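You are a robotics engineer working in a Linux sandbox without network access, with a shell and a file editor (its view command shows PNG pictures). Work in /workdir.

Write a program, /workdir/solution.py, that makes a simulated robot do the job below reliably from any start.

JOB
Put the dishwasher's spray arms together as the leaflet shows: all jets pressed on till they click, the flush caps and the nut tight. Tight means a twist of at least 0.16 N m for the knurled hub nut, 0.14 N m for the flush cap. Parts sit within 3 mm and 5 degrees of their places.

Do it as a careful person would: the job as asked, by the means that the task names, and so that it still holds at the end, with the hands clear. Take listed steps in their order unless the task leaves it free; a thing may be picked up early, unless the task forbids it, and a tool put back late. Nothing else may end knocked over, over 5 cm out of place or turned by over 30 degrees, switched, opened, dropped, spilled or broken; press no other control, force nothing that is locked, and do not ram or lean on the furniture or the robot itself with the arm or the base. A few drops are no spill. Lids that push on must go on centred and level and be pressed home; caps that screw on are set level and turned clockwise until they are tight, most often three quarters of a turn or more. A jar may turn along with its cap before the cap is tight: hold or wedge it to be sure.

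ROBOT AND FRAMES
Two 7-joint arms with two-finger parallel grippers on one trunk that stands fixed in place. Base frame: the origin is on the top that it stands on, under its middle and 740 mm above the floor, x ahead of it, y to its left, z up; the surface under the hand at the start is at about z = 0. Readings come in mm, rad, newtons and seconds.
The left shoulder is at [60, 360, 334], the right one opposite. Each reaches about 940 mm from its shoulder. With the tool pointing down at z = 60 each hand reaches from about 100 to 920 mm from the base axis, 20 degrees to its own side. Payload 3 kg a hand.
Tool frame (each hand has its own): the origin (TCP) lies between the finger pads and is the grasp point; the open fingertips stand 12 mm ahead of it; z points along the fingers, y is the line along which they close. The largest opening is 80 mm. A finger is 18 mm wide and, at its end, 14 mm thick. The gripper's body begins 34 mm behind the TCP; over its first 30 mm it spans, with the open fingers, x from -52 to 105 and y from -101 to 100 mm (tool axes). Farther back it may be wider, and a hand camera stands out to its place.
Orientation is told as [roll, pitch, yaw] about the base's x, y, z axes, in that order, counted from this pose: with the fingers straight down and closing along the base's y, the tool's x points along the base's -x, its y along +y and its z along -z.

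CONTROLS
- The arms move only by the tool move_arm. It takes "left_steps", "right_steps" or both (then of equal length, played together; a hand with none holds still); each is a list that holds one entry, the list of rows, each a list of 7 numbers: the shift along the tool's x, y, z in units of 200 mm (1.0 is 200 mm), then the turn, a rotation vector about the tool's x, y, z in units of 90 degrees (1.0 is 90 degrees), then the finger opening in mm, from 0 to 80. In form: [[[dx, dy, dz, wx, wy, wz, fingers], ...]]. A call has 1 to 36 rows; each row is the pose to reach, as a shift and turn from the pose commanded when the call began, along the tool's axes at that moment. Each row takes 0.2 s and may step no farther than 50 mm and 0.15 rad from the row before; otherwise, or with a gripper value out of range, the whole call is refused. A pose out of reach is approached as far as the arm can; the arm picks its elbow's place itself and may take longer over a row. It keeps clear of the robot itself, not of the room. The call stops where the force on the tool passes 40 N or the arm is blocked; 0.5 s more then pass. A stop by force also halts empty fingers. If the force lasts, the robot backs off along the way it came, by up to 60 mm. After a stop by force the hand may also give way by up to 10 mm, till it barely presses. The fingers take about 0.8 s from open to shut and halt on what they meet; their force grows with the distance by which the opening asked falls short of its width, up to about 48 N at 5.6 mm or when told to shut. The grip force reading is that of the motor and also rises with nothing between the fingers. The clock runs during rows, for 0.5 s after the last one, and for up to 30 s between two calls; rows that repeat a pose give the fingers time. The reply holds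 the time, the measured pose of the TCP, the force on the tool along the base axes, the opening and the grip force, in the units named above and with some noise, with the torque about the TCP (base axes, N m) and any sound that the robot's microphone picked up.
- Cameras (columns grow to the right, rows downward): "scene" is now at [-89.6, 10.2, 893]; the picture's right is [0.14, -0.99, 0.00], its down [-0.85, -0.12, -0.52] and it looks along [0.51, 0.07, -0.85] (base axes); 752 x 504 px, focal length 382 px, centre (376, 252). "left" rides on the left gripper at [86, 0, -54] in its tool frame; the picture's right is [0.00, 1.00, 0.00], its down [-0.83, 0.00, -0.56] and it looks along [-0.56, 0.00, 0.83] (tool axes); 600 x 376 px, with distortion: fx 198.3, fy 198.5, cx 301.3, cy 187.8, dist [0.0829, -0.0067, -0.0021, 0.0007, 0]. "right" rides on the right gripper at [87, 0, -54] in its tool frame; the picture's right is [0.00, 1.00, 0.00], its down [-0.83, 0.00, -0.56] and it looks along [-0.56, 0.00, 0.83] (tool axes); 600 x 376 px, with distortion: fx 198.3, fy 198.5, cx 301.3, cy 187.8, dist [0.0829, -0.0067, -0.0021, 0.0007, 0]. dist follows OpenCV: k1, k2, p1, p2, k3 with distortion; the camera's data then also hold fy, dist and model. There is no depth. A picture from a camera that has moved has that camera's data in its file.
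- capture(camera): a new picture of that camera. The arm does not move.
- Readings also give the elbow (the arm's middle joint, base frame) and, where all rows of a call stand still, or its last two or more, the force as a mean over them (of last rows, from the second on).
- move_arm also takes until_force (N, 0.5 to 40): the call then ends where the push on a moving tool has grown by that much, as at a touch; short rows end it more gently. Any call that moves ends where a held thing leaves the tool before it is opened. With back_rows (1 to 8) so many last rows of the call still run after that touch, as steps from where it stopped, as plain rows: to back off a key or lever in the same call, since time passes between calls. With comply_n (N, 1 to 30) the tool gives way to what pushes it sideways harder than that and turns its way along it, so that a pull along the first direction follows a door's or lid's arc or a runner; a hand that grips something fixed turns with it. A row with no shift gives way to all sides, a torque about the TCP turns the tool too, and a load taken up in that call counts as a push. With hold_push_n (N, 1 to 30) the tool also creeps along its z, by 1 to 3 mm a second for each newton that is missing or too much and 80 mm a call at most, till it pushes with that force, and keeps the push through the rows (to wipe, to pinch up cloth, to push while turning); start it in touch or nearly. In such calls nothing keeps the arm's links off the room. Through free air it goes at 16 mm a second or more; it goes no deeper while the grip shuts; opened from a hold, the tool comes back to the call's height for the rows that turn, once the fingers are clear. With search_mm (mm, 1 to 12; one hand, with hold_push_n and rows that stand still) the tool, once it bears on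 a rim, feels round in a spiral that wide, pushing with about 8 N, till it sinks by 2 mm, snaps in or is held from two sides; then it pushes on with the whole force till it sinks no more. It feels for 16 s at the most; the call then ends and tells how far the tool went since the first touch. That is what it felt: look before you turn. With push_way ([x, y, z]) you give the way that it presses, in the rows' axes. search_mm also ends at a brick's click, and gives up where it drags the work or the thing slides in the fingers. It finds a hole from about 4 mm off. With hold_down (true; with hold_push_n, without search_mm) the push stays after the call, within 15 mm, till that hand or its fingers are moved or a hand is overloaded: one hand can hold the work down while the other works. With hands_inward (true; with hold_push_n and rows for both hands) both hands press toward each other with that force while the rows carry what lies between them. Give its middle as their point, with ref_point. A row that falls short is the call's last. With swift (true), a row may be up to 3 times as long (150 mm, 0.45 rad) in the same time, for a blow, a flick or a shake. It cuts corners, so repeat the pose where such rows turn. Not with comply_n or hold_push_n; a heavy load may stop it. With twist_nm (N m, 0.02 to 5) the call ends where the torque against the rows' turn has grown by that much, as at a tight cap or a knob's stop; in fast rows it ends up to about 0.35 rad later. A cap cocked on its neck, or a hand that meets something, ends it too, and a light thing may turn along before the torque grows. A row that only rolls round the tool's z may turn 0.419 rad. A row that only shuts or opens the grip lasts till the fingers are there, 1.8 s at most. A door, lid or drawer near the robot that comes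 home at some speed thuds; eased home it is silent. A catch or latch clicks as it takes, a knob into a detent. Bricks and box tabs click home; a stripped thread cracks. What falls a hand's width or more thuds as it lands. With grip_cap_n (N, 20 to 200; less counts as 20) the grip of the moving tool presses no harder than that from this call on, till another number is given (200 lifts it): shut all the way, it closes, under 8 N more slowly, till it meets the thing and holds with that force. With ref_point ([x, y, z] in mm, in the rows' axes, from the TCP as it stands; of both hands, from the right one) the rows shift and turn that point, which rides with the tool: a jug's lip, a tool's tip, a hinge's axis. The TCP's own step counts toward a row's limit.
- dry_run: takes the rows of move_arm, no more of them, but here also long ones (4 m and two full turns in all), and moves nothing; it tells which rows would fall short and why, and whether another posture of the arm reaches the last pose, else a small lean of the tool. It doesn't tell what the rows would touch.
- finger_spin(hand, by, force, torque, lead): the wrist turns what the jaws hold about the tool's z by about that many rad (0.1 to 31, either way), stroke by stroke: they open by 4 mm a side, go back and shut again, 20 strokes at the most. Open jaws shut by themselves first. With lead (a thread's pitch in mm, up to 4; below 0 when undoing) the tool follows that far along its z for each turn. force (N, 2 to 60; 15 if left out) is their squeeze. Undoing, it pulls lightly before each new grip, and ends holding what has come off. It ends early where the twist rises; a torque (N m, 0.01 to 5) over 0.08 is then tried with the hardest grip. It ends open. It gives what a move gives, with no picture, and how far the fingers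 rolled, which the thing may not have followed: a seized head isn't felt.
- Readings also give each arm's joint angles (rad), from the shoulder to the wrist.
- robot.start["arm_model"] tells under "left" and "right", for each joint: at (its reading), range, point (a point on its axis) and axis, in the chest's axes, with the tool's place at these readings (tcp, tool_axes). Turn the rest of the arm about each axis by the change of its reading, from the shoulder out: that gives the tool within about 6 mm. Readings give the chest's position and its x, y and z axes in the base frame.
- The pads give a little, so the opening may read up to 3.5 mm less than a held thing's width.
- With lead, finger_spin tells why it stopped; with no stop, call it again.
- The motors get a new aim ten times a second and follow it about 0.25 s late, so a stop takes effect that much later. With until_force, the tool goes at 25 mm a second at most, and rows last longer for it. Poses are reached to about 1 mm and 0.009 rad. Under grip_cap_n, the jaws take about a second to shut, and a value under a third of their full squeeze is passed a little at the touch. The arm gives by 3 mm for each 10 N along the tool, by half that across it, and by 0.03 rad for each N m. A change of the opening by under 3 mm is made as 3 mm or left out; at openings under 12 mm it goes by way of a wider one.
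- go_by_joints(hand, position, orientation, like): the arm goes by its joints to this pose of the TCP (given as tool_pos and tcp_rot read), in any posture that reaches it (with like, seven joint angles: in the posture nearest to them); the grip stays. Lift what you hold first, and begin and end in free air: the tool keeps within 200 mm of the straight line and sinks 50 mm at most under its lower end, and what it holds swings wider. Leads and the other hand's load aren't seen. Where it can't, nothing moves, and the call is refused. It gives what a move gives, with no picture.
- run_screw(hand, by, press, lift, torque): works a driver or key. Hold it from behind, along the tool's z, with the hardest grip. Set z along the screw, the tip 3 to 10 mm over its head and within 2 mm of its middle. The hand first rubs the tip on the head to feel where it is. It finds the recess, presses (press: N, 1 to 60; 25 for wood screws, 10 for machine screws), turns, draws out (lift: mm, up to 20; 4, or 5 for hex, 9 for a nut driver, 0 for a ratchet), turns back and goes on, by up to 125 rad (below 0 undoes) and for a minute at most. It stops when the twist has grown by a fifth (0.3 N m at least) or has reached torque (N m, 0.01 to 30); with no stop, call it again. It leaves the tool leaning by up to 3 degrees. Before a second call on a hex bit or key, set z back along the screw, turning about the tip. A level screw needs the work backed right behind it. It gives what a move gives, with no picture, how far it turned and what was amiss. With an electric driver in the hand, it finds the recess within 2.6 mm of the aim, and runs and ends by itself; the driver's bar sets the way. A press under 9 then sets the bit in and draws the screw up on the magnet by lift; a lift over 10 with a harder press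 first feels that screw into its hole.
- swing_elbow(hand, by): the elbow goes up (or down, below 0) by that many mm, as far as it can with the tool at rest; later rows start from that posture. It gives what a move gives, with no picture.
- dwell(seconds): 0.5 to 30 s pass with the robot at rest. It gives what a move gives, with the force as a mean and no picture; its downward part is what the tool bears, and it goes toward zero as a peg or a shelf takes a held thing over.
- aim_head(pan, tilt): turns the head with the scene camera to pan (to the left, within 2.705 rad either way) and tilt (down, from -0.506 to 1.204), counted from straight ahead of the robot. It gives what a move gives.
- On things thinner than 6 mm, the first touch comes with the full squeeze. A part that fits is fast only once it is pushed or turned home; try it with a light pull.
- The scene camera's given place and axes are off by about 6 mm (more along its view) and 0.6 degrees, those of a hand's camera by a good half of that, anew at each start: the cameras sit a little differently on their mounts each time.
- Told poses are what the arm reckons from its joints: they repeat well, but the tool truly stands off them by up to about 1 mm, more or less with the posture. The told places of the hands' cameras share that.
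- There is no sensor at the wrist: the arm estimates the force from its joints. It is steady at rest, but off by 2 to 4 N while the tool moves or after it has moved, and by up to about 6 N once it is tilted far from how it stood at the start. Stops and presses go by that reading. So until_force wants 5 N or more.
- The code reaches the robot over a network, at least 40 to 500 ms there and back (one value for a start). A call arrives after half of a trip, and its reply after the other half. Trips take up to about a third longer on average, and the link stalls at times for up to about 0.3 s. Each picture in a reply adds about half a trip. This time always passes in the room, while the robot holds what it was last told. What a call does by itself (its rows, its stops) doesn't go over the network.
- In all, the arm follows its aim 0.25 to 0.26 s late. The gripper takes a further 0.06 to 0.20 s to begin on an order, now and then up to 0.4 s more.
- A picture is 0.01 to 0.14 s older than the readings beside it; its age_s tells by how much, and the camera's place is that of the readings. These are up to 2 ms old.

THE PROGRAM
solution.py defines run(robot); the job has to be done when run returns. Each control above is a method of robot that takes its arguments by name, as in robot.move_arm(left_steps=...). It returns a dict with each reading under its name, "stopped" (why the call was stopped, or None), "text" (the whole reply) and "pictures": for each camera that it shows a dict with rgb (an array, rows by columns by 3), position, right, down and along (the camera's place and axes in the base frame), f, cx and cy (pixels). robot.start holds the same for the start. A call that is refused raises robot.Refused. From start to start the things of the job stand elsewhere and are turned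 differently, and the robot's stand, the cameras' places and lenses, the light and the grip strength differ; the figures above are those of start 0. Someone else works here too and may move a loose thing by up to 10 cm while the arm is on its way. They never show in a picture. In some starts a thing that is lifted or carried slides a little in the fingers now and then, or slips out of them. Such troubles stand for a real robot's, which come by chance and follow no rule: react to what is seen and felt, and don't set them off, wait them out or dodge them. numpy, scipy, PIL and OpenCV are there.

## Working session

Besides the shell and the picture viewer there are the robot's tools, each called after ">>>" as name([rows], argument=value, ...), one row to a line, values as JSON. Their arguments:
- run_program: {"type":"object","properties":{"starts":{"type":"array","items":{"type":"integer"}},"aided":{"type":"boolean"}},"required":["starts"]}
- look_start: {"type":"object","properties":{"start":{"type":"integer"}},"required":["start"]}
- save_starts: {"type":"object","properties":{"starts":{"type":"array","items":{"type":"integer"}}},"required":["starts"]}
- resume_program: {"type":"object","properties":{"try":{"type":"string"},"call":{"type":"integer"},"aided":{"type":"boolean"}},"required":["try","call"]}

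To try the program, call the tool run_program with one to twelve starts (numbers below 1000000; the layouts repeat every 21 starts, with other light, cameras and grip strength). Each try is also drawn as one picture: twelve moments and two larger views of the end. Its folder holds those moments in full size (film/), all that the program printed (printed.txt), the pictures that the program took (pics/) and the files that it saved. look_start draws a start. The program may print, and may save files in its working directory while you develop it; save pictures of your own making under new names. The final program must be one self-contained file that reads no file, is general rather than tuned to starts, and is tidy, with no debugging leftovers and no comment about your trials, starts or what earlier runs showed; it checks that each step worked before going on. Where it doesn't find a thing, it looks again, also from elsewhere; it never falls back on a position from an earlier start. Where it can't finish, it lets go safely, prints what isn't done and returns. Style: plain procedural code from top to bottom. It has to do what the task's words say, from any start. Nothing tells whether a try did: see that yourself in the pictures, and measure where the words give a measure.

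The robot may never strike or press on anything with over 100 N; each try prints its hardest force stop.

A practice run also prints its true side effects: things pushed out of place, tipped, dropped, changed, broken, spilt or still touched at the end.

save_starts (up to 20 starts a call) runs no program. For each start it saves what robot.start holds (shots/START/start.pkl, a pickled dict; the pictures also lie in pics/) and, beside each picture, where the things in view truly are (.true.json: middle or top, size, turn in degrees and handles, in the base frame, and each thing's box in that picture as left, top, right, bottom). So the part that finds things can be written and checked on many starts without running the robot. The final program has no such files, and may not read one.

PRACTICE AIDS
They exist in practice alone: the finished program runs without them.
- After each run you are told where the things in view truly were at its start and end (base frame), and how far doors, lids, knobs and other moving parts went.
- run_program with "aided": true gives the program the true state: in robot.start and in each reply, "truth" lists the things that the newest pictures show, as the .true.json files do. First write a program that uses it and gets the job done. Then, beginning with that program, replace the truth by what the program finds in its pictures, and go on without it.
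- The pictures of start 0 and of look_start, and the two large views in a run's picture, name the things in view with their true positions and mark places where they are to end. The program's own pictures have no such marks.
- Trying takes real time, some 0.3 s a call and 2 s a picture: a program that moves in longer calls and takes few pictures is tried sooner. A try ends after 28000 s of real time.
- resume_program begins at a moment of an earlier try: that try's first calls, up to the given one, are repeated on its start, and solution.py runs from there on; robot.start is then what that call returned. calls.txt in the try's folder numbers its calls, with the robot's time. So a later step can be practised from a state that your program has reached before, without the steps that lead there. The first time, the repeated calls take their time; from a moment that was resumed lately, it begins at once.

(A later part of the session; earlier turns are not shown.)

```bash
cd /workdir && cat runs/020_start0/printed.txt | head -150 && cat /tmp/exp.py
```

```text
hub (420, -75) s -72 variant 1
  left      t=   6.9 l p=[348. -75. 125.] a=[0. 0. 0.] j=[ 0.39  0.32  0.57  2.31 -0.32  0.58  1.21] elbow=[197. 255. 612.]
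  way       t=   9.4 r p=[ 546. -318.  125.] a=[ 0. -0.  0.] j=[ 0.24  0.2  -0.15  2.44  0.06  0.5   0.04] elbow=[ 201. -338.  628.]
  mid       t=  11.0 r p=[ 545. -237.  125.] a=[-0.    0.    0.45] j=[ 0.06  0.23  0.11  2.39  0.8   0.6  -0.51] elbow=[ 212. -341.  623.]
  back      t=  12.6 r p=[546. -68. 105.] a=[0.   0.   0.45] j=[ 0.31  0.4   0.2   2.23  0.83  0.43 -0.26] elbow=[ 243. -283.  593.]
  sunk      t=  16.4 r p=[546. -68.  96.] a=[0.01 0.   0.45] j=[ 0.31  0.42  0.21  2.22  0.85  0.42 -0.28] elbow=[ 248. -282.  589.]
  sunk      t=  16.4 l p=[348. -75. 109.] a=[0. 0. 0.] j=[ 0.41  0.36  0.55  2.31 -0.36  0.55  1.24] elbow=[206. 249. 604.]
  mid       t=  17.9 r p=[ 546. -238.  126.] a=[-0.   -0.    0.45] j=[ 0.07  0.23  0.1   2.39  0.82  0.59 -0.53] elbow=[ 211. -340.  623.]
  way       t=  19.4 r p=[ 546. -317.  125.] a=[ 0.   -0.   -0.01] j=[ 0.24  0.2  -0.15  2.44  0.04  0.5   0.06] elbow=[ 200. -338.  628.]
  park      t=  21.1 r p=[ 385. -455.  221.] a=[0. 0. 0.] j=[-0.01 -0.49 -0.31  2.86 -0.2   0.77 -0.14] elbow=[ -20. -384.  650.]
hub (420, -75) s 72 variant 1
  left      t=  22.6 l p=[492. -75. 125.] a=[-0. -0.  0.] j=[ 0.32  0.54  0.49  1.97 -0.38  0.73  1.03] elbow=[260. 253. 569.]
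  way       t=  24.4 r p=[ 294. -318.  125.] a=[-0.    0.36  0.  ] j=[ 0.24 -0.29 -0.11  2.99  0.03  0.8   0.12] elbow=[  50. -372.  660.]
  mid       t=  25.9 r p=[ 294. -237.  125.] a=[0.   0.42 0.45] j=[ 0.46 -0.21 -0.25  2.94  0.68  0.83 -0.25] elbow=[  80. -372.  660.]
  back      t=  29.2 r p=[294. -68. 105.] a=[0.   0.   0.45] j=[-0.62 -0.39  1.64  2.79  1.77  0.59 -0.57] elbow=[   6. -221.  624.]
  sunk      t=  32.4 r p=[294. -68.  97.] a=[ 0.   -0.    0.45] j=[-0.69 -0.41  1.71  2.78  1.81  0.61 -0.6 ] elbow=[   7. -211.  620.]
  sunk      t=  32.4 l p=[492. -75. 110.] a=[-0. -0.  0.] j=[ 0.34  0.56  0.47  1.96 -0.39  0.7   1.04] elbow=[266. 249. 561.]
  mid       t=  34.1 r p=[ 292. -238.  125.] a=[-0.    0.42  0.45] j=[-0.77 -0.39  1.07  2.91  1.02  1.1  -0.49] elbow=[  51. -250.  642.]
  way       t=  35.4 r p=[ 295. -317.  125.] a=[-0.    0.36 -0.  ] j=[-0.83 -0.57  1.18  2.94  0.72  1.   -0.38] elbow=[  19. -202.  617.]
[   36.9 #23] SWING right [-0.829, -0.572, 1.176, 2.937, 0.716, 1.002, -0.375] -> [-0.452, -0.356, 0.705, 2.972, 0.393, 0.855, -0.136] [294.7, -317.4, 124.8]
  park      t=  38.6 r p=[ 386. -455.  220.] a=[ 0.  0. -0.] j=[-0.63 -0.5   0.39  2.86  0.26  0.78 -0.47] elbow=[  11. -284.  648.]
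hub (420, -75) s -72 variant 2
  left      t=  40.0 l p=[348. -74. 125.] a=[ 0.  0. -0.] j=[ 0.4   0.32  0.57  2.32 -0.32  0.57  1.21] elbow=[195. 255. 612.]
  way       t=  41.7 r p=[ 546. -316.  126.] a=[ 0.01 -0.    0.  ] j=[-0.55  0.24  0.61  2.44 -0.27  0.52  0.27] elbow=[ 204. -393.  625.]
    t: 43.6
  back      t=  43.6 r p=[546. -67. 105.] a=[-0.    0.    0.45] j=[-0.01  0.45  0.52  2.26  0.58  0.34 -0.09] elbow=[ 262. -321.  588.]
  sunk      t=  46.7 r p=[546. -67.  97.] a=[-0.    0.    0.45] j=[-0.01  0.47  0.52  2.26  0.58  0.32 -0.1 ] elbow=[ 267. -321.  584.]
  sunk      t=  46.7 l p=[348. -76. 109.] a=[-0.  0. -0.] j=[ 0.42  0.36  0.54  2.31 -0.35  0.55  1.23] elbow=[206. 249. 604.]
    t: 49.1
  way       t=  49.1 r p=[ 546. -317.  125.] a=[ 0. -0.  0.] j=[ 0.05  0.19  0.04  2.44 -0.02  0.5   0.1 ] elbow=[ 201. -350.  628.]
  park      t=  51.6 r p=[ 386. -455.  220.] a=[ 0.  0. -0.] j=[-0.11 -0.48 -0.2   2.86 -0.13  0.75 -0.19] elbow=[ -15. -368.  652.]
hub (420, -75) s 72 variant 2
  left      t=  53.0 l p=[492. -74. 125.] a=[-0.    0.01  0.  ] j=[ 0.31  0.54  0.5   1.97 -0.37  0.73  1.02] elbow=[262. 255. 568.]
  way       t=  54.7 r p=[ 293. -317.  125.] a=[-0.    0.36  0.  ] j=[ 0.14 -0.3   0.01  2.99  0.08  0.81  0.09] elbow=[  47. -361.  660.]
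    t: 57.2
  back      t=  57.2 r p=[294. -68. 105.] a=[-0.   -0.    0.45] j=[-0.45  0.3   0.93  2.89 -0.92 -0.21  1.35] elbow=[ 216. -363.  621.]
  sunk      t=  60.3 r p=[294. -68.  97.] a=[-0.    0.    0.45] j=[-0.33  0.31  0.82  2.89 -0.84 -0.24  1.29] elbow=[ 221. -352.  618.]
  sunk      t=  60.3 l p=[491. -74. 109.] a=[-0.  0. -0.] j=[ 0.32  0.57  0.48  1.97 -0.39  0.7   1.04] elbow=[267. 250. 561.]
    t: 62.7
  way       t=  62.7 r p=[ 293. -318.  124.] a=[ 0.    0.36 -0.  ] j=[ 0.02 -0.3   0.15  2.99  0.14  0.8   0.04] elbow=[  45. -348.  660.]
  park      t=  64.6 r p=[ 385. -455.  220.] a=[-0.    0.01  0.  ] j=[-0.18 -0.47 -0.12  2.86 -0.08  0.76 -0.23] elbow=[ -11. -357.  653.]
hub (420, 20) s -72 variant 1
  left      t=  67.5 l p=[348.  20. 124.] a=[ 0.   -0.01 -0.  ] j=[ 0.22  0.13  0.63  2.58 -0.18  0.45  1.  ] elbow=[154. 290. 639.]
  way       t=  69.3 r p=[ 546. -222.  124.] a=[ 0.01  0.   -0.  ] j=[ 0.08  0.24  0.19  2.38 -0.09  0.53  0.34] elbow=[ 212. -332.  622.]
  mid       t=  70.7 r p=[ 546. -143.  126.] a=[-0.01  0.    0.45] j=[-0.18  0.32  0.55  2.35  0.65  0.44 -0.24] elbow=[ 231. -347.  612.]
  back      t=  72.2 r p=[545.  28. 104.] a=[ 0.01 -0.    0.45] j=[0.21 0.55 0.45 2.11 0.47 0.32 0.13] elbow=[ 275. -278.  566.]
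  sunk      t=  75.2 r p=[545.  27.  96.] a=[ 0.01 -0.    0.45] j=[0.2  0.56 0.46 2.1  0.47 0.3  0.12] elbow=[ 280. -277.  561.]
  sunk      t=  75.2 l p=[348.  20. 108.] a=[ 0. -0.  0.] j=[ 0.24  0.18  0.59  2.58 -0.26  0.42  1.06] elbow=[171. 286. 632.]
  mid       t=  77.0 r p=[ 546. -143.  126.] a=[0.   0.   0.45] j=[-0.19  0.33  0.56  2.35  0.64  0.44 -0.24] elbow=[ 233. -349.  611.]
  way       t=  78.3 r p=[ 546. -223.  125.] a=[-0.  0. -0.] j=[ 0.08  0.24  0.19  2.38 -0.09  0.53  0.34] elbow=[ 211. -332.  622.]
  park      t=  80.2 r p=[ 384. -360.  220.] a=[-0.  0.  0.] j=[-0.04 -0.53  0.05  2.91  0.04  0.76 -0.03] elbow=[ -28. -353.  648.]
hub (420, 20) s 72 variant 1
  left      t=  81.6 l p=[492.  21. 125.] a=[0. 0. 0.] j=[ 0.14  0.38  0.51  2.22 -0.31  0.62  0.88] elbow=[237. 294. 601.]
  way       t=  83.5 r p=[ 294. -223.  125.] a=[ 0.    0.24 -0.  ] j=[ 0.26 -0.28  0.27  2.98  0.3   0.67  0.25] elbow=[  44. -341.  660.]
  mid       t=  84.8 r p=[ 294. -142.  125.] a=[-0.    0.27  0.46] j=[ 0.51 -0.17  0.12  2.91  1.08  0.63 -0.28] elbow=[  79. -338.  659.]
  back      t=  86.5 r p=[293.  27. 105.] a=[0.01 0.01 0.44] j=[ 0.77  0.2   0.36  2.56  1.55  0.13 -0.42] elbow=[ 139. -243.  629.]
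  sunk      t=  89.7 r p=[294.  27.  97.] a=[0.01 0.   0.45] j=[ 0.77  0.23  0.37  2.54  1.64  0.12 -0.51] elbow=[ 145. -237.  624.]
  sunk      t=  89.7 l p=[493.  21. 109.] a=[0. 0. 0.] j=[ 0.16  0.42  0.48  2.21 -0.35  0.59  0.91] elbow=[246. 291. 593.]
  mid       t=  92.0 r p=[ 294. -142.  125.] a=[-0.    0.28  0.45] j=[ 0.48 -0.16  0.14  2.91  1.07  0.63 -0.26] elbow=[  80. -336.  659.]
  way       t=  93.5 r p=[ 294. -223.  125.] a=[-0.    0.24 -0.  ] j=[ 0.26 -0.28  0.27  2.98  0.31  0.67  0.25] elbow=[  44. -342.  660.]
  park      t=  95.5 r p=[ 385. -359.  220.] a=[ 0.01 -0.    0.  ] j=[-0.03 -0.53  0.04  2.91  0.04  0.76 -0.03] elbow=[ -28. -354.  649.]
hub (420, 20) s -72 variant 2
  left      t=  96.8 l p=[347.  20. 125.] a=[-0. -0.  0.] j=[ 0.21  0.12  0.63  2.58 -0.18  0.46  1.  ] elbow=[153. 290. 639.]
  way       t=  99.3 r p=[ 546. -224.  125.] a=[-0. -0.  0.] j=[ 0.08  0.23  0.18  2.39 -0.09  0.52  0.34] elbow=[ 211. -333.  623.]
  TROUBLE it found no way there; nothing moved
hub (420, 20) s 72 variant 2
[  102.2 #65] SWING left [0.211, 0.127, 0.632, 2.58, -0.178, 0.468, 0.997] -> [0.209, 0.127, 0.632, 2.58, -0.178, 0.468, 0.997] [347.5, 20.4, 124.9]
  left      t= 103.6 l p=[492.  20. 125.] a=[0. 0. 0.] j=[ 0.14  0.38  0.52  2.21 -0.32  0.62  0.89] elbow=[237. 294. 600.]
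  way       t= 105.5 r p=[ 294. -223.  125.] a=[-0.    0.24 -0.  ] j=[ 0.26 -0.28  0.27  2.98  0.3   0.67  0.25] elbow=[  44. -341.  660.]
    t: 107.9
  back      t= 107.9 r p=[294.  27. 106.] a=[0.   0.   0.45] j=[ 0.01  0.36  0.73  2.69 -0.79 -0.16  1.47] elbow=[ 228. -303.  608.]
  sunk      t= 111.0 r p=[294.  26.  97.] a=[0.   0.   0.45] j=[ 0.11  0.37  0.64  2.69 -0.76 -0.19  1.45] elbow=[ 230. -292.  605.]
  sunk      t= 111.0 l p=[492.  20. 109.] a=[0. 0. 0.] j=[ 0.16  0.42  0.49  2.21 -0.35  0.58  0.92] elbow=[246. 291. 593.]
    t: 114.2
  way       t= 114.2 r p=[ 294. -222.  126.] a=[ 0.    0.24 -0.  ] j=[ 0.26 -0.28  0.27  2.98  0.31  0.67  0.25] elbow=[  44. -341.  660.]
  park      t= 116.7 r p=[ 385. -360.  219.] a=[0. 0. 0.] j=[-0.04 -0.52  0.04  2.91  0.04  0.76 -0.03] elbow=[ -25. -353.  649.]
hub (455, 120) s -72 variant 1
  left      t= 120.7 l p=[384. 119. 125.] a=[0. 0. 0.] j=[ 0.01  0.01  0.63  2.72 -0.01  0.42  0.65] elbow=[129. 311. 650.]
  way       t= 122.9 r p=[ 580. -122.  124.] a=[-0.  0.  0.] j=[ 0.16  0.4   0.27  2.13 -0.17  0.63  0.55] elbow=[ 250. -307.  594.]
  mid       t= 124.2 r p=[581. -43. 125.] a=[0.   0.   0.44] j=[-0.14  0.54  0.65  2.14  0.25  0.39  0.18] elbow=[ 283. -342.  572.]
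  back      t= 126.0 r p=[581. 127. 106.] a=[-0.   -0.    0.45] j=[0.27 0.77 0.49 1.77 0.08 0.39 0.52] elbow=[ 312. -249.  510.]
  sunk      t= 129.8 r p=[581. 128.  97.] a=[-0.   -0.    0.45] j=[0.28 0.79 0.49 1.77 0.08 0.38 0.52] elbow=[ 314. -247.  505.]
  sunk      t= 129.8 l p=[383. 120. 109.] a=[-0.  0.  0.] j=[ 0.01  0.07  0.61  2.72 -0.11  0.37  0.71] elbow=[149. 312. 645.]
  mid       t= 131.4 r p=[581. -42. 125.] a=[ 0.   -0.    0.45] j=[-0.17  0.55  0.68  2.14  0.22  0.38  0.2 ] elbow=[ 285. -347.  570.]
  way       t= 132.8 r p=[ 581. -123.  125.] a=[-0.  0. -0.] j=[ 0.12  0.4   0.3   2.13 -0.2   0.64  0.57] elbow=[ 251. -312.  594.]
  park      t= 134.9 r p=[ 386. -261.  221.] a=[0. 0. 0.] j=[ 0.06 -0.48  0.26  2.86  0.17  0.76  0.17] elbow=[ -16. -344.  651.]
hub (455, 120) s 72 variant 1
[  135.8 #85] SWING left [0.009, 0.07, 0.606, 2.719, -0.11, 0.367, 0.714] -> [0.01, 0.07, 0.606, 2.719, -0.11, 0.367, 0.714] [383.2, 119.9, 108.7]
  left      t= 137.1 l p=[527. 121. 125.] a=[-0.  0.  0.] j=[-0.01  0.31  0.47  2.31 -0.26  0.57  0.65] elbow=[227. 325. 612.]
  way       t= 138.9 r p=[ 328. -123.  126.] a=[0. 0. 0.] j=[ 0.2  -0.13  0.57  2.86  0.19  0.39  0.59] elbow=[  80. -310.  656.]
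  mid       t= 140.2 r p=[330. -42. 125.] a=[0.   0.   0.45] j=[ 0.43  0.04  0.51  2.7   1.42  0.25 -0.43] elbow=[ 120. -288.  647.]
  back      t= 141.9 r p=[329. 127. 105.] a=[0.   0.   0.45] j=[0.74 0.4  0.4  2.34 0.98 0.07 0.12] elbow=[ 180. -206.  596.]
  sunk      t= 145.0 r p=[329. 127.  97.] a=[0.   0.   0.45] j=[0.72 0.42 0.43 2.33 1.   0.05 0.09] elbow=[ 187. -203.  591.]
  sunk      t= 145.0 l p=[527. 121. 109.] a=[-0.  0. -0.] j=[ 0.    0.35  0.44  2.31 -0.29  0.54  0.67] elbow=[238. 324. 606.]
  mid       t= 147.3 r p=[328. -42. 125.] a=[-0.   -0.    0.45] j=[ 0.3   0.04  0.64  2.7   1.43  0.24 -0.44] elbow=[ 121. -289.  647.]
  way       t= 148.7 r p=[ 329. -123.  125.] a=[-0.01 -0.   -0.  ] j=[ 0.12 -0.12  0.65  2.85  0.18  0.39  0.6 ] elbow=[  80. -307.  656.]
[  149.5 #96] SWING right [0.119, -0.124, 0.651, 2.854, 0.183, 0.394, 0.602] -> [0.12, -0.122, 0.651, 2.854, 0.188, 0.394, 0.599] [329.4, -122.4, 124.9]
  park      t= 151.3 r p=[ 384. -260.  220.] a=[-0. -0.  0.] j=[ 0.03 -0.49  0.3   2.86  0.21  0.76  0.15] elbow=[ -20. -337.  650.]
hub (455, 120) s -72 variant 2
  left      t= 152.7 l p=[383. 119. 125.] a=[ 0.01 -0.   -0.  ] j=[ 0.04  0.    0.6   2.72 -0.01  0.41  0.65] elbow=[127. 311. 650.]
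  way       t= 154.8 r p=[ 581. -123.  124.] a=[-0.    0.   -0.01] j=[ 0.07  0.41  0.36  2.13 -0.24  0.64  0.59] elbow=[ 255. -318.  593.]
  TROUBLE it found no way there; nothing moved
hub (455, 120) s 72 variant 2
[  157.9 #101] SWING left [0.035, 0.007, 0.602, 2.719, -0.007, 0.419, 0.651] -> [0.035, 0.005, 0.602, 2.719, -0.007, 0.417, 0.651] [383.4, 119.1, 125.1]
  left      t= 159.4 l p=[527. 120. 125.] a=[-0.   -0.   -0.01] j=[-0.04  0.32  0.5   2.31 -0.27  0.56  0.66] elbow=[229. 328. 612.]
  way       t= 161.9 r p=[ 329. -124.  126.] a=[ 0. -0.  0.] j=[ 0.1  -0.13  0.68  2.86  0.22  0.39  0.57] elbow=[  76. -306.  656.]
    t: 163.6
  back      t= 163.6 r p=[330. 127. 105.] a=[0.   0.   0.45] j=[ 0.51  0.44  0.59  2.39  0.61 -0.    0.4 ] elbow=[ 208. -224.  592.]
  sunk      t= 166.6 r p=[330. 127.  97.] a=[0.   0.   0.45] j=[ 0.51  0.46  0.6   2.38  0.61 -0.02  0.39] elbow=[ 214. -221.  587.]
  sunk      t= 166.6 l p=[527. 120. 109.] a=[-0.   -0.   -0.01] j=[-0.02  0.35  0.47  2.31 -0.31  0.53  0.69] elbow=[239. 327. 605.]
    t: 169.2
  way       t= 169.2 r p=[ 330. -122.  125.] a=[ 0.  0. -0.] j=[ 0.78 -0.1  -0.06  2.86 -0.02  0.39  0.74] elbow=[  99. -328.  657.]
  park      t= 170.9 r p=[ 384. -261.  219.] a=[-0.  0.  0.] j=[ 0.52 -0.49 -0.26  2.87 -0.17  0.75  0.42] elbow=[   4. -417.  651.]
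hub (480, -75) s -72 variant 1
  left      t= 174.4 l p=[409. -75. 125.] a=[0. 0. 0.] j=[ 0.33  0.42  0.56  2.18 -0.36  0.65  1.15] elbow=[227. 256. 595.]
  way       t= 176.9 r p=[ 606. -316.  125.] a=[0. 0. 0.] j=[ 0.54  0.36 -0.45  2.22  0.28  0.61 -0.12] elbow=[ 234. -297.  603.]
  mid       t= 179.0 r p=[ 605. -238.  125.] a=[ 0.   -0.    0.45] j=[ 0.31  0.37 -0.18  2.18  0.83  0.71 -0.52] elbow=[ 244. -315.  600.]
  back      t= 181.3 r p=[607. -69. 106.] a=[ 0.   -0.    0.45] j=[ 0.52  0.51 -0.07  2.02  0.87  0.58 -0.28] elbow=[ 259. -254.  570.]
  sunk      t= 185.1 r p=[606. -68.  97.] a=[ 0.   -0.    0.45] j=[ 0.51  0.53 -0.06  2.02  0.89  0.57 -0.3 ] elbow=[ 263. -252.  565.]
  sunk      t= 185.1 l p=[408. -76. 109.] a=[0. 0. 0.] j=[ 0.35  0.45  0.53  2.18 -0.39  0.61  1.16] elbow=[235. 252. 588.]
  mid       t= 186.8 r p=[ 605. -238.  126.] a=[-0.    0.    0.45] j=[ 0.3   0.36 -0.16  2.18  0.83  0.71 -0.51] elbow=[ 244. -317.  600.]
  way       t= 188.2 r p=[ 606. -317.  124.] a=[0. 0. 0.] j=[ 0.53  0.36 -0.44  2.22  0.27  0.6  -0.12] elbow=[ 235. -298.  603.]
  park      t= 190.6 r p=[ 384. -455.  220.] a=[-0.   -0.01  0.  ] j=[ 0.22 -0.55 -0.58  2.86 -0.41  0.79  0.02] elbow=[ -34. -428.  640.]
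hub (480, -75) s 72 variant 1
  left      t= 192.0 l p=[552. -74. 125.] a=[ 0.  0. -0.] j=[ 0.31  0.64  0.46  1.78 -0.38  0.8   0.96] elbow=[286. 250. 543.]
  way       t= 193.7 r p=[ 353. -317.  125.] a=[-0.   0.1  0. ] j=[ 0.52 -0.27 -0.45  2.98 -0.21  0.51  0.28] elbow=[  67. -397.  658.]
  mid       t= 195.2 r p=[ 354. -238.  125.] a=[0.   0.1  0.45] j=[ 1.12 -0.29 -0.91  2.96  0.6   0.42 -0.31] elbow=[ 100. -427.  651.]
  back      t= 196.9 r p=[354. -67. 105.] a=[0.   0.   0.45] j=[ 1.7   0.16 -0.86  2.66  1.54  0.4  -0.59] elbow=[ 109. -250.  638.]
  sunk      t= 199.9 r p=[354. -68.  96.] a=[0.   0.   0.45] j=[ 1.74  0.21 -0.89  2.65  1.6   0.44 -0.63] elbow=[ 104. -235.  633.]
  sunk      t= 199.9 l p=[552. -74. 109.] a=[ 0. -0. -0.] j=[ 0.23  0.7   0.55  1.78 -0.49  0.8   1.03] elbow=[301. 260. 530.]
  mid       t= 201.6 r p=[ 355. -238.  125.] a=[0.   0.1  0.45] j=[ 1.12 -0.3  -0.91  2.96  0.58  0.42 -0.29] elbow=[ 100. -427.  651.]
  way       t= 203.0 r p=[ 354. -318.  125.] a=[0.  0.1 0. ] j=[ 0.51 -0.27 -0.44  2.98 -0.21  0.52  0.28] elbow=[  67. -397.  658.]
  park      t= 204.7 r p=[ 384. -455.  220.] a=[ 0. -0.  0.] j=[ 0.24 -0.55 -0.59  2.86 -0.42  0.8   0.02] elbow=[ -33. -430.  639.]
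hub (480, -75) s -72 variant 2
  left      t= 206.2 l p=[408. -75. 125.] a=[0. 0. 0.] j=[ 0.25  0.44  0.64  2.18 -0.42  0.65  1.19] elbow=[235. 265. 593.]
  way       t= 208.6 r p=[ 607. -318.  125.] a=[-0.  0. -0.] j=[ 0.52  0.36 -0.44  2.22  0.26  0.61 -0.1 ] elbow=[ 235. -299.  603.]
    t: 210.8
  back      t= 210.8 r p=[606. -68. 105.] a=[ 0.   -0.    0.45] j=[ 0.03  0.55  0.43  2.07  0.48  0.44 -0.04] elbow=[ 287. -318.  565.]
  sunk      t= 213.8 r p=[606. -68.  97.] a=[ 0.   -0.    0.45] j=[ 0.03  0.56  0.43  2.06  0.48  0.42 -0.05] elbow=[ 291. -318.  561.]
  sunk      t= 213.8 l p=[408. -75. 109.] a=[0. 0. 0.] j=[ 0.27  0.47  0.61  2.17 -0.45  0.63  1.21] elbow=[244. 260. 585.]
    t: 216.1
  way       t= 216.1 r p=[ 606. -317.  125.] a=[0. 0. 0.] j=[0.08 0.32 0.   2.23 0.   0.58 0.08] elbow=[ 239. -346.  607.]
  park      t= 219.2 r p=[ 386. -456.  220.] a=[0. 0. 0.] j=[-0.14 -0.48 -0.16  2.87 -0.1   0.75 -0.21] elbow=[ -14. -363.  652.]
hub (480, -75) s 72 variant 2
[  220.2 #139] SWING left [0.272, 0.471, 0.609, 2.173, -0.454, 0.627, 1.208] -> [0.389, 0.436, 0.492, 2.18, -0.354, 0.606, 1.141] [408.3, -75.0, 109.2]
  left      t= 221.7 l p=[552. -75. 125.] a=[ 0. -0.  0.] j=[ 0.35  0.63  0.42  1.78 -0.35  0.8   0.94] elbow=[282. 244. 544.]
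  way       t= 223.5 r p=[ 354. -317.  124.] a=[ 0.    0.1  -0.01] j=[ 0.09 -0.24  0.07  2.98  0.05  0.5   0.11] elbow=[  64. -354.  661.]
    t: 226.1
  back      t= 226.1 r p=[354. -67. 106.] a=[-0.    0.    0.45] j=[-0.68  0.52  1.05  2.73 -1.07  0.01  1.35] elbow=[ 254. -425.  589.]
  sunk      t= 229.2 r p=[355. -68.  97.] a=[-0.    0.    0.45] j=[-0.59  0.51  0.96  2.72 -1.09 -0.03  1.36] elbow=[ 259. -413.  588.]

SH3 = {h: np.r_[SHOULDER[h], 334.0] for h in HANDS}
def lean(hand, place, room=226.0, roll=0.0):
    room = {255.0: 219.0, 315.0: 226.0}.get(room, room)
    for pitch in np.arange(0, 0.6, 0.02):
        axis = -attitude(0, pitch, roll)[:, 2]
        wrist = place + WRIST * axis - SH3[hand]
        if np.hypot(wrist @ axis, np.linalg.norm(np.cross(wrist, axis)) - 88) > room:
            break
    return pitch
def show(tag, h):
    r = state['reply']; print(f"  {tag:9s} t={r['t']:6.1f} {h[0]} p={tool(h)[0].round()} a={tool(h)[1].round(2)} j={np.round(r[h+'_joint angles'],2)} elbow={np.round(r[h+'_elbow'])}")
def by_joints(robot, hand, place, angles):
    j = np.array(state['reply'][hand + '_joint angles'])
    like = [wrap(j[0] + j[2]), j[1] * np.cos(j[2]), 0, j[3], 0, 0.6, j[6] + j[4]]
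    state['reply'] = robot.go_by_joints(hand=hand, position=list(map(float, place)), orientation=list(map(float, angles[::-1])), like=list(map(float, like)))
    print('   ', state['reply']['text'].split('\n')[0][:200])
def run(robot):
    robot = _Spy(robot); begin(robot)
    for hub in [(420,-75),(420,20),(455,120),(480,-75)]:
      state['arm'] = np.array([*hub, np.pi/2])
      for variant in (1, 2):
        for s in (-72, 72):
            print('hub', hub, 's', s, 'variant', variant)
            try:
                state['right']['width'] = 0; state['left']['width'] = 18
                park(robot, 'right')
                travel(robot, 'left', np.array([hub[0] + s, hub[1], 125.0])); show('left', 'left')
                back = np.array([hub[0] - 126 * np.sign(s), hub[1] + 7.4, 105.0]); slant = np.array([0, lean('right', back, roll=0.45), 0.45])
                way = back + [0, -250, 20]
                travel(robot, 'right', way); show('way', 'right')
                if variant == 1:
                    mid = back + [0, -170, 20]
                    go(robot, 'right', mid, np.array([0, lean('right', mid, roll=0.45), 0.45])); show('mid', 'right')
                    go(robot, 'right', back, slant); show('back', 'right')
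                else:
                    by_joints(robot, 'right', back, slant); show('back', 'right')
                for _ in range(4): sink(robot, {'left': 4, 'right': 2})
                show('sunk', 'right'); show('sunk', 'left')
                if variant == 1:
                    go(robot, 'right', mid, np.array([0, lean('right', mid, roll=0.45), 0.45])); show('mid', 'right')
                    go(robot, 'right', way, upright('right', way)); show('way', 'right')
                else:
                    by_joints(robot, 'right', way, upright('right', way)); show('way', 'right')
                park(robot, 'right'); show('park', 'right')
            except (Setback, robot.Refused) as e:
                print('  TROUBLE', e)
            for h in HANDS:
                if abs(state['reply'][h + '_joint angles'][2]) > 1.3:
                    try:
                        park(robot, h); show('flipped', h); by_joints(robot, h, *tool(h)); show('restored', h)
                    except (Setback, robot.Refused) as e: print('  TROUBLE', e)
```

```bash
cd /workdir && wc -l src/*.py && cat src/10_base.py
```

```text
  290 src/10_base.py
   89 src/15_parts.py
  128 src/20_motion.py
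  263 src/30_handling.py
  189 src/40_steps.py
   68 src/90_debug.py
   50 src/dbg.py
   12 src/log.py
 1089 total
"""Assembles the dishwasher's spray arms in the order of the leaflet.

Lengths are in mm, angles in rad, places in the robot's base frame.
"""
import itertools

import cv2
import numpy as np
from scipy.ndimage import gaussian_filter1d, map_coordinates
from scipy.optimize import least_squares
from scipy.spatial.transform import Rotation

HANDS = ("left", "right")
SIDE = {"left": 1, "right": -1}
OTHER = {"left": "right", "right": "left"}
UP = np.array([0.0, 0.0, 1.0])
TOOL_DOWN = np.diag([-1.0, 1.0, -1.0])
LEVEL = np.zeros(3)
CROSSWISE = np.array([0.0, 0.0, np.pi / 2])
TIP, WRIST = 12.4, 207.0
SHOULDER = {"left": np.array([60.0, 360.0]), "right": np.array([60.0, -360.0])}
TRAVEL = 110.0
NEAR_LOW, NEAR_HIGH, REACH = 255.0, 315.0, 770.0

WASH_NIPPLES, NECKS, RINSE_NIPPLES = (-154, -112, -70, 70, 112, 154), (-208, 208), (-124, -72, 72, 124)
BAR_TOP, NIPPLE_TOP, NECK_TOP, RINSE_TOP, SPINDLE_TOP, STUD_TOP = 20.0, 27.5, 28.5, 48.0, 50.0, 68.0
RINSE_HEIGHT, NOZZLE, BORE = 23.5, 2.3, 2.8
SUPPORTS, TRAY_RIM = (0.0, 4.0, 12.0), 12.0

# rings: silhouette as (radius, height); tint: mix of log colours in which the part is bright;
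# tips: fingertip height over its foot when gripped; width: opening when gripped; side: hand that usually finds it
DARK, BRIGHT = (-1 / 3,) * 3, (1 / 3,) * 3
PARTS = {
    "blue jet": {"rings": ((10.5, 0), (10.5, 11), (4.5, 17)), "tint": (-1, 0, 1), "tips": 4.5, "width": 19.7, "side": "left"},
    "white jet": {"rings": ((9, 0), (9, 11), (4.5, 17)), "tint": BRIGHT, "tips": 4.5, "width": 16.8, "side": "left"},
    "red jet": {"rings": ((9, 0), (9, 11), (4.5, 17)), "tint": (1, -1, 0), "tips": 4.5, "width": 16.8, "side": "left"},
    "flush cap": {"rings": ((15.7, 0), (15.7, 6), (14.7, 13), (13.7, 14)), "hole": 0, "tint": DARK, "tips": 3.0, "width": 30.5,
                  "side": "right"},
    "hub seal": {"rings": ((17.6, 0), (17.6, 4)), "hole": 8.4, "tint": DARK, "tips": 0.0, "width": 31.0, "side": "right"},
    "rinse arm": {"rings": ((20, 0), (20, 16)), "tips": 8.5, "width": 39.6, "side": "right"},
    "washer": {"rings": ((15, 0), (15, 4)), "hole": 8, "tint": BRIGHT, "tips": 0.0, "width": 29.2, "side": "right"},
    "hub nut": {"rings": ((13, 0), (16.2, 6.5), (16.2, 14)), "hole": 4.2, "tint": (0.5, 0.5, -1), "tips": 4.0, "width": 32.7,
                "side": "right"},
}

state = {}


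class Setback(Exception):
    """A step did not go as planned."""


# ---------------------------------------------------------------- geometry

def unit(angle):
    return np.array([np.cos(angle), np.sin(angle), 0.0])


def at_height(point, z):
    return np.array([point[0], point[1], z], float)


def apart(a, b):
    return float(np.hypot(a[0] - b[0], a[1] - b[1]))


def wrap(angle, period=2 * np.pi):
    return (angle + period / 2) % period - period / 2


def attitude(yaw=0.0, pitch=0.0, roll=0.0):
    return Rotation.from_euler("xyz", [roll, pitch, yaw]).as_matrix() @ TOOL_DOWN


def circle(radius, count):
    return radius * np.array([unit(2 * np.pi * k / count) for k in range(count)])


def along_arm(arm, s, z=0.0):
    return at_height(arm, z) + s * unit(arm[2])


# ---------------------------------------------------------------- cameras

def camera(raw):
    return {"rgb": raw["rgb"].astype(np.float32), "seen": np.ones(raw["rgb"].shape[:2], np.float32),
            "at": np.array(raw["position"], float), "axes": np.array([raw["right"], raw["down"], raw["along"]], float),
            "lens": (raw["f"], raw.get("fy", raw["f"]), raw["cx"], raw["cy"]), "dist": raw.get("dist", np.zeros(5))}


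def remounted(pic, mount):
    """The picture with its camera shifted (mm) and turned (mrad) along the camera's own axes."""
    return dict(pic, at=pic["at"] + mount[:3] @ pic["axes"], axes=Rotation.from_rotvec(mount[3:6] / 1000).as_matrix() @ pic["axes"])


def project(pic, points):
    local = (np.asarray(points, float) - pic["at"]) @ pic["axes"].T
    depth = np.maximum(local[..., 2], 1e-3)
    x, y = local[..., 0] / depth, local[..., 1] / depth
    r2 = np.minimum(x * x + y * y, 6.0)
    k1, k2, p1, p2, k3 = pic["dist"]
    gain = 1 + r2 * (k1 + r2 * (k2 + r2 * k3))
    u = x * gain + 2 * p1 * x * y + p2 * (r2 + 2 * x * x)
    v = y * gain + p1 * (r2 + 2 * y * y) + 2 * p2 * x * y
    fx, fy, cx, cy = pic["lens"]
    return np.stack([fx * u + cx, fy * v + cy], -1)


def to_height(pic, points, z):
    """Slides points along their lines of sight to the height z."""
    sight = np.asarray(points, float) - pic["at"]
    return pic["at"] + sight * ((z - pic["at"][2]) / sight[..., 2:])


def hide_gripper(pic, pos, rot, width):
    """Marks the fingers and the gripper's body as not seen."""
    seen = pic["seen"]
    for side in (-1, 1):
        for sections in (((13, 10, -2, 15), (-9, 10, -2, 15)), ((-7, 10, 6, 16), (-36, 12, 14, 32))):
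            corners = [[x, side * (width / 2 + y), z] for z, half, *ys in sections for x in (-half, half) for y in ys]
            hull = cv2.convexHull(project(pic, pos + np.array(corners) @ rot.T).round().astype(np.int32))
            cv2.fillConvexPoly(seen, hull, 0)
    seen[int(project(pic, pos + rot @ [0, 0, -28])[1]):] = 0


def sample(pic, image, points):
    """The image's values at points in space; NaN where they are not seen."""
    uv = project(pic, points)
    where = [uv[..., 1], uv[..., 0]]
    values = map_coordinates(image, where, order=1, mode="nearest")
    return np.where(map_coordinates(pic["seen"], where, order=1) > 0.99, values, np.nan)


def top_view(pic, centre, z, half, step):
    """The picture redrawn on the level plane at z: colours, where it is seen, and each pixel's place."""
    x, y = (middle + np.arange(-reach, reach + step / 2, step) for middle, reach in zip(centre, np.broadcast_to(half, 2)))
    places = np.stack(np.broadcast_arrays(x[:, None], y[None, :], float(z)), -1)
    uv = project(pic, places).astype(np.float32)
    rgb = cv2.remap(pic["rgb"], uv, None, cv2.INTER_LINEAR, borderMode=cv2.BORDER_REPLICATE)
    return rgb, cv2.remap(pic["seen"], uv, None, cv2.INTER_LINEAR) > 0.99, places


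def mean_over(image, zone):
    """The mean over that zone around every pixel."""
    return cv2.filter2D(image, -1, (zone / zone.sum()).astype(np.float32), borderType=cv2.BORDER_REPLICATE)


def ring_mean(image, step, inner, outer, sector=None):
    """The mean over a ring, or over one eighth of it, around every pixel."""
    ticks = np.arange(-int(outer / step + 1), int(outer / step + 1) + 1) * step
    x, y = np.meshgrid(ticks, ticks, indexing="ij")
    kernel = (np.hypot(x, y) >= inner) & (np.hypot(x, y) <= outer)
    if sector is not None:
        kernel &= np.abs(wrap(np.arctan2(y, x) - sector * np.pi / 4)) <= np.pi / 7
    return mean_over(image, kernel)


def peaks(score, places, least, spacing, most=40):
    """The places and values of the score's local maxima, best first."""
    size = 2 * int(spacing) + 1
    rows, cols = np.nonzero((score >= cv2.dilate(score, np.ones((size, size), np.uint8))) & (score > least))
    order = np.argsort(-score[rows, cols])[:most]
    return [(places[rows[k], cols[k]].copy(), float(score[rows[k], cols[k]])) for k in order]


def centre_bore(pic, image, guess, radius):
    """The middle of a dark round bore near the guess, or None if there is no such bore."""
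    rays = circle(1, 32)
    steps = np.arange(max(0.0, radius - 3), radius + 2.3, 0.05)
    centre = np.array(guess, float)
    for _ in range(3):
        profile = sample(pic, image, centre + rays[:, None] * steps[:, None])
        if np.isnan(profile[:, steps < radius + 1]).any():
            return None
        profile = np.nan_to_num(profile)
        dark, bright = np.median(profile[:, 0]), np.percentile(profile.max(1), 15)
        lit = profile > (dark + bright) / 2
        found = lit.any(1)
        if bright < 1.15 * dark + 4 or found.sum() < 26:
            return None
        terms, edge = np.c_[rays[found, :2], np.ones(found.sum())], steps[lit.argmax(1)][found]
        fit = np.linalg.lstsq(terms, edge, rcond=None)[0]
        centre[:2] += fit[:2]
    round_enough = np.std(terms @ fit - edge) < 0.2 + 0.05 * radius
    return centre if round_enough and abs(fit[2] - radius) < 0.9 + 0.05 * radius else None


def find_bores(pic, centre, z, half, radius):
    """All dark round bores of that radius on the plane at z, within half of the centre."""
    step = max(0.6, radius / 5)
    rgb, seen, places = top_view(pic, centre, z, np.add(half, radius + 3), step)
    light = np.log(rgb.max(2) + 8)
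    rim = np.min([ring_mean(light, step, radius + 0.3, radius + 2.2, k) for k in range(8)], axis=0)
    score = (rim - ring_mean(light, step, 0, 0.65 * radius)) * seen
    image = pic["rgb"].max(2)
    bores = [centre_bore(pic, image, place, radius) for place, _ in peaks(score, places, 0.1, 2 * radius / step)]
    return [bore for bore in bores if bore is not None]


def outline(pic, foot, rings, image, reach):
    """Fits the silhouette of an upright round part, given as (radius, height) rings over its foot.

    The part is bright in the image. Returns the fitted foot, the share of the outline that was
    found, and by how much its radius is greater than given.
    """
    rays = circle(1, 72)
    foot, share, swell = np.array(foot, float), 0.0, 0.0
    for width in (reach, max(1.5, reach / 2), 1.3):
        top = foot[2] + max(h for _, h in rings)
        rims = np.array([to_height(pic, foot + h * UP + (r + swell) * rays, top) for r, h in rings])
        rim = rims[np.argmax(np.sum(rims * rays, -1), 0), np.arange(len(rays))]
        steps = np.arange(-width - 1, width + 1.01, 0.1)
        profile = sample(pic, image, rim[:, None] + rays[:, None] * steps[:, None])
        slope = -gaussian_filter1d(np.nan_to_num(profile), 4, axis=1, order=1, mode="nearest")[:, 10:-10] * 10
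        best = slope.argmax(1)
        good = ~np.isnan(profile).any(1) & (slope.max(1) > 0.04) & (best > 0) & (best < slope.shape[1] - 1)
        if good.sum() < 10:
            return foot, 0.0, swell
        terms, edge = np.c_[rays[good, :2], np.ones(good.sum())], steps[10:-10][best[good]]
        fit = least_squares(lambda p: np.r_[terms @ p - edge, 0.6 * p[2]], np.zeros(3), loss="soft_l1", f_scale=0.15)
        foot[:2] += fit.x[:2]
        share, swell = np.sum(np.abs(fit.fun[:-1]) < 0.7) / len(rays), swell + fit.x[2]
    return foot, share, swell


def match_row(pic, marks, guess, reach, stretch=0.015):
    """Finds a bar by its bores. marks are (distance along the bar, height, radius).

    Returns its pose (x, y, heading) and the pairs of mark and seen place, or None.
    """
    length = max(abs(s) for s, _, _ in marks)
    half = np.minimum(reach + length * (abs(unit(guess[2])[:2]) + 0.1), 270)
    found = {kind: find_bores(pic, guess, kind[0], half, kind[1]) for kind in {mark[1:] for mark in marks}}
    pairs = [(k, bore) for k, mark in enumerate(marks) for bore in found[mark[1:]]
             if apart(bore, along_arm(guess, mark[0])) < reach + 0.5 * abs(mark[0]) * min(1, reach / 100)]
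    index = np.array([k for k, _ in pairs], int)
    s = np.array([marks[k][0] for k in index], float)
    seen = np.array([complex(bore[0], bore[1]) for _, bore in pairs])
    best, best_rank = None, None
    for i, j in itertools.combinations(range(len(pairs)), 2):
        if s[i] == s[j]:
            continue
        axis = (seen[j] - seen[i]) / (s[j] - s[i])
        middle = seen[i] - s[i] * axis
        shift = abs(middle - complex(guess[0], guess[1]))
        if abs(abs(axis) - 1) > stretch + 0.8 / abs(s[j] - s[i]) or abs(wrap(np.angle(axis) - guess[2])) > np.pi / 2 or shift > reach:
            continue
        fits = np.abs(middle + s * axis - seen) < 1.2 + 25 * stretch
        rank = (len(set(index[fits])), -shift)
        if best is None or rank > best_rank:
            best, best_rank = fits, rank
    if best is None or best_rank[0] < 3:
        return None
    axis = np.sum((s[best] - s[best].mean()) * seen[best])
    axis /= abs(axis)
    middle = np.mean(seen[best] - s[best] * axis)
    pose = np.array([middle.real, middle.imag, guess[2] + wrap(np.angle(axis) - guess[2])])
    return pose, [(marks[k], bore) for (k, bore), fit in zip(pairs, best) if fit]


def spot_wash_arm(pic):
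    """The rough pose of the wash arm, a dark tapered bar with a darker hub, in a picture of the whole table."""
    rgb, seen, places = top_view(pic, (450, 0), 15, (300, 500), 4)
    light = np.log(rgb.mean(2) + 8)
    light[~seen] = np.percentile(light[seen], 70)
    x, y = np.meshgrid(*[np.arange(-240, 241, 4)] * 2, indexing="ij")
    best, pose = -1.0, None
    for heading in np.radians(np.arange(30, 151, 3)):
        s, t = abs(x * np.cos(heading) + y * np.sin(heading)), abs(y * np.cos(heading) - x * np.sin(heading))
        zone = (s < 238) & (t < 62) & ((s > 25) | (t < 42))
        shade = np.where(np.hypot(s, t) < 42, -1.6, -1.0 * ((s < 228) & (t < 33 - s / 17)))
        shade = (shade - shade[zone].mean()) * zone
        spread = np.maximum(mean_over(light ** 2, zone) - mean_over(light, zone) ** 2, 0) + 0.01
        score = cv2.filter2D(light, -1, shade / zone.sum()) / np.sqrt(spread * np.mean(shade[zone] ** 2))
        if score.max() > best:
            best, pose = score.max(), np.r_[places[np.unravel_index(score.argmax(), score.shape)][:2], heading]
    return pose


def solve_mount(views, arm):
    """The camera's offset on its mount that best explains several views of the wash arm's bores."""
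    def misfit(p):
        errors = [p[:3] / 60, p[3:6] / 100, p[9:] / 15]
        for pic, pairs in views:
            model = [along_arm(p[6:9], s, z + p[9]) for (s, z, _), _ in pairs]
            errors.append((project(remounted(pic, p), model) - project(pic, [bore for _, bore in pairs])).ravel())
        return np.concatenate(errors)

    fit = least_squares(misfit, np.r_[np.zeros(6), arm, 0.0], loss="soft_l1", f_scale=0.3, x_scale=[1] * 8 + [0.01, 1])
    return fit.x[:6], fit.x[6:9], fit.x[9], np.percentile(np.abs(fit.fun[7:]), 85)
```

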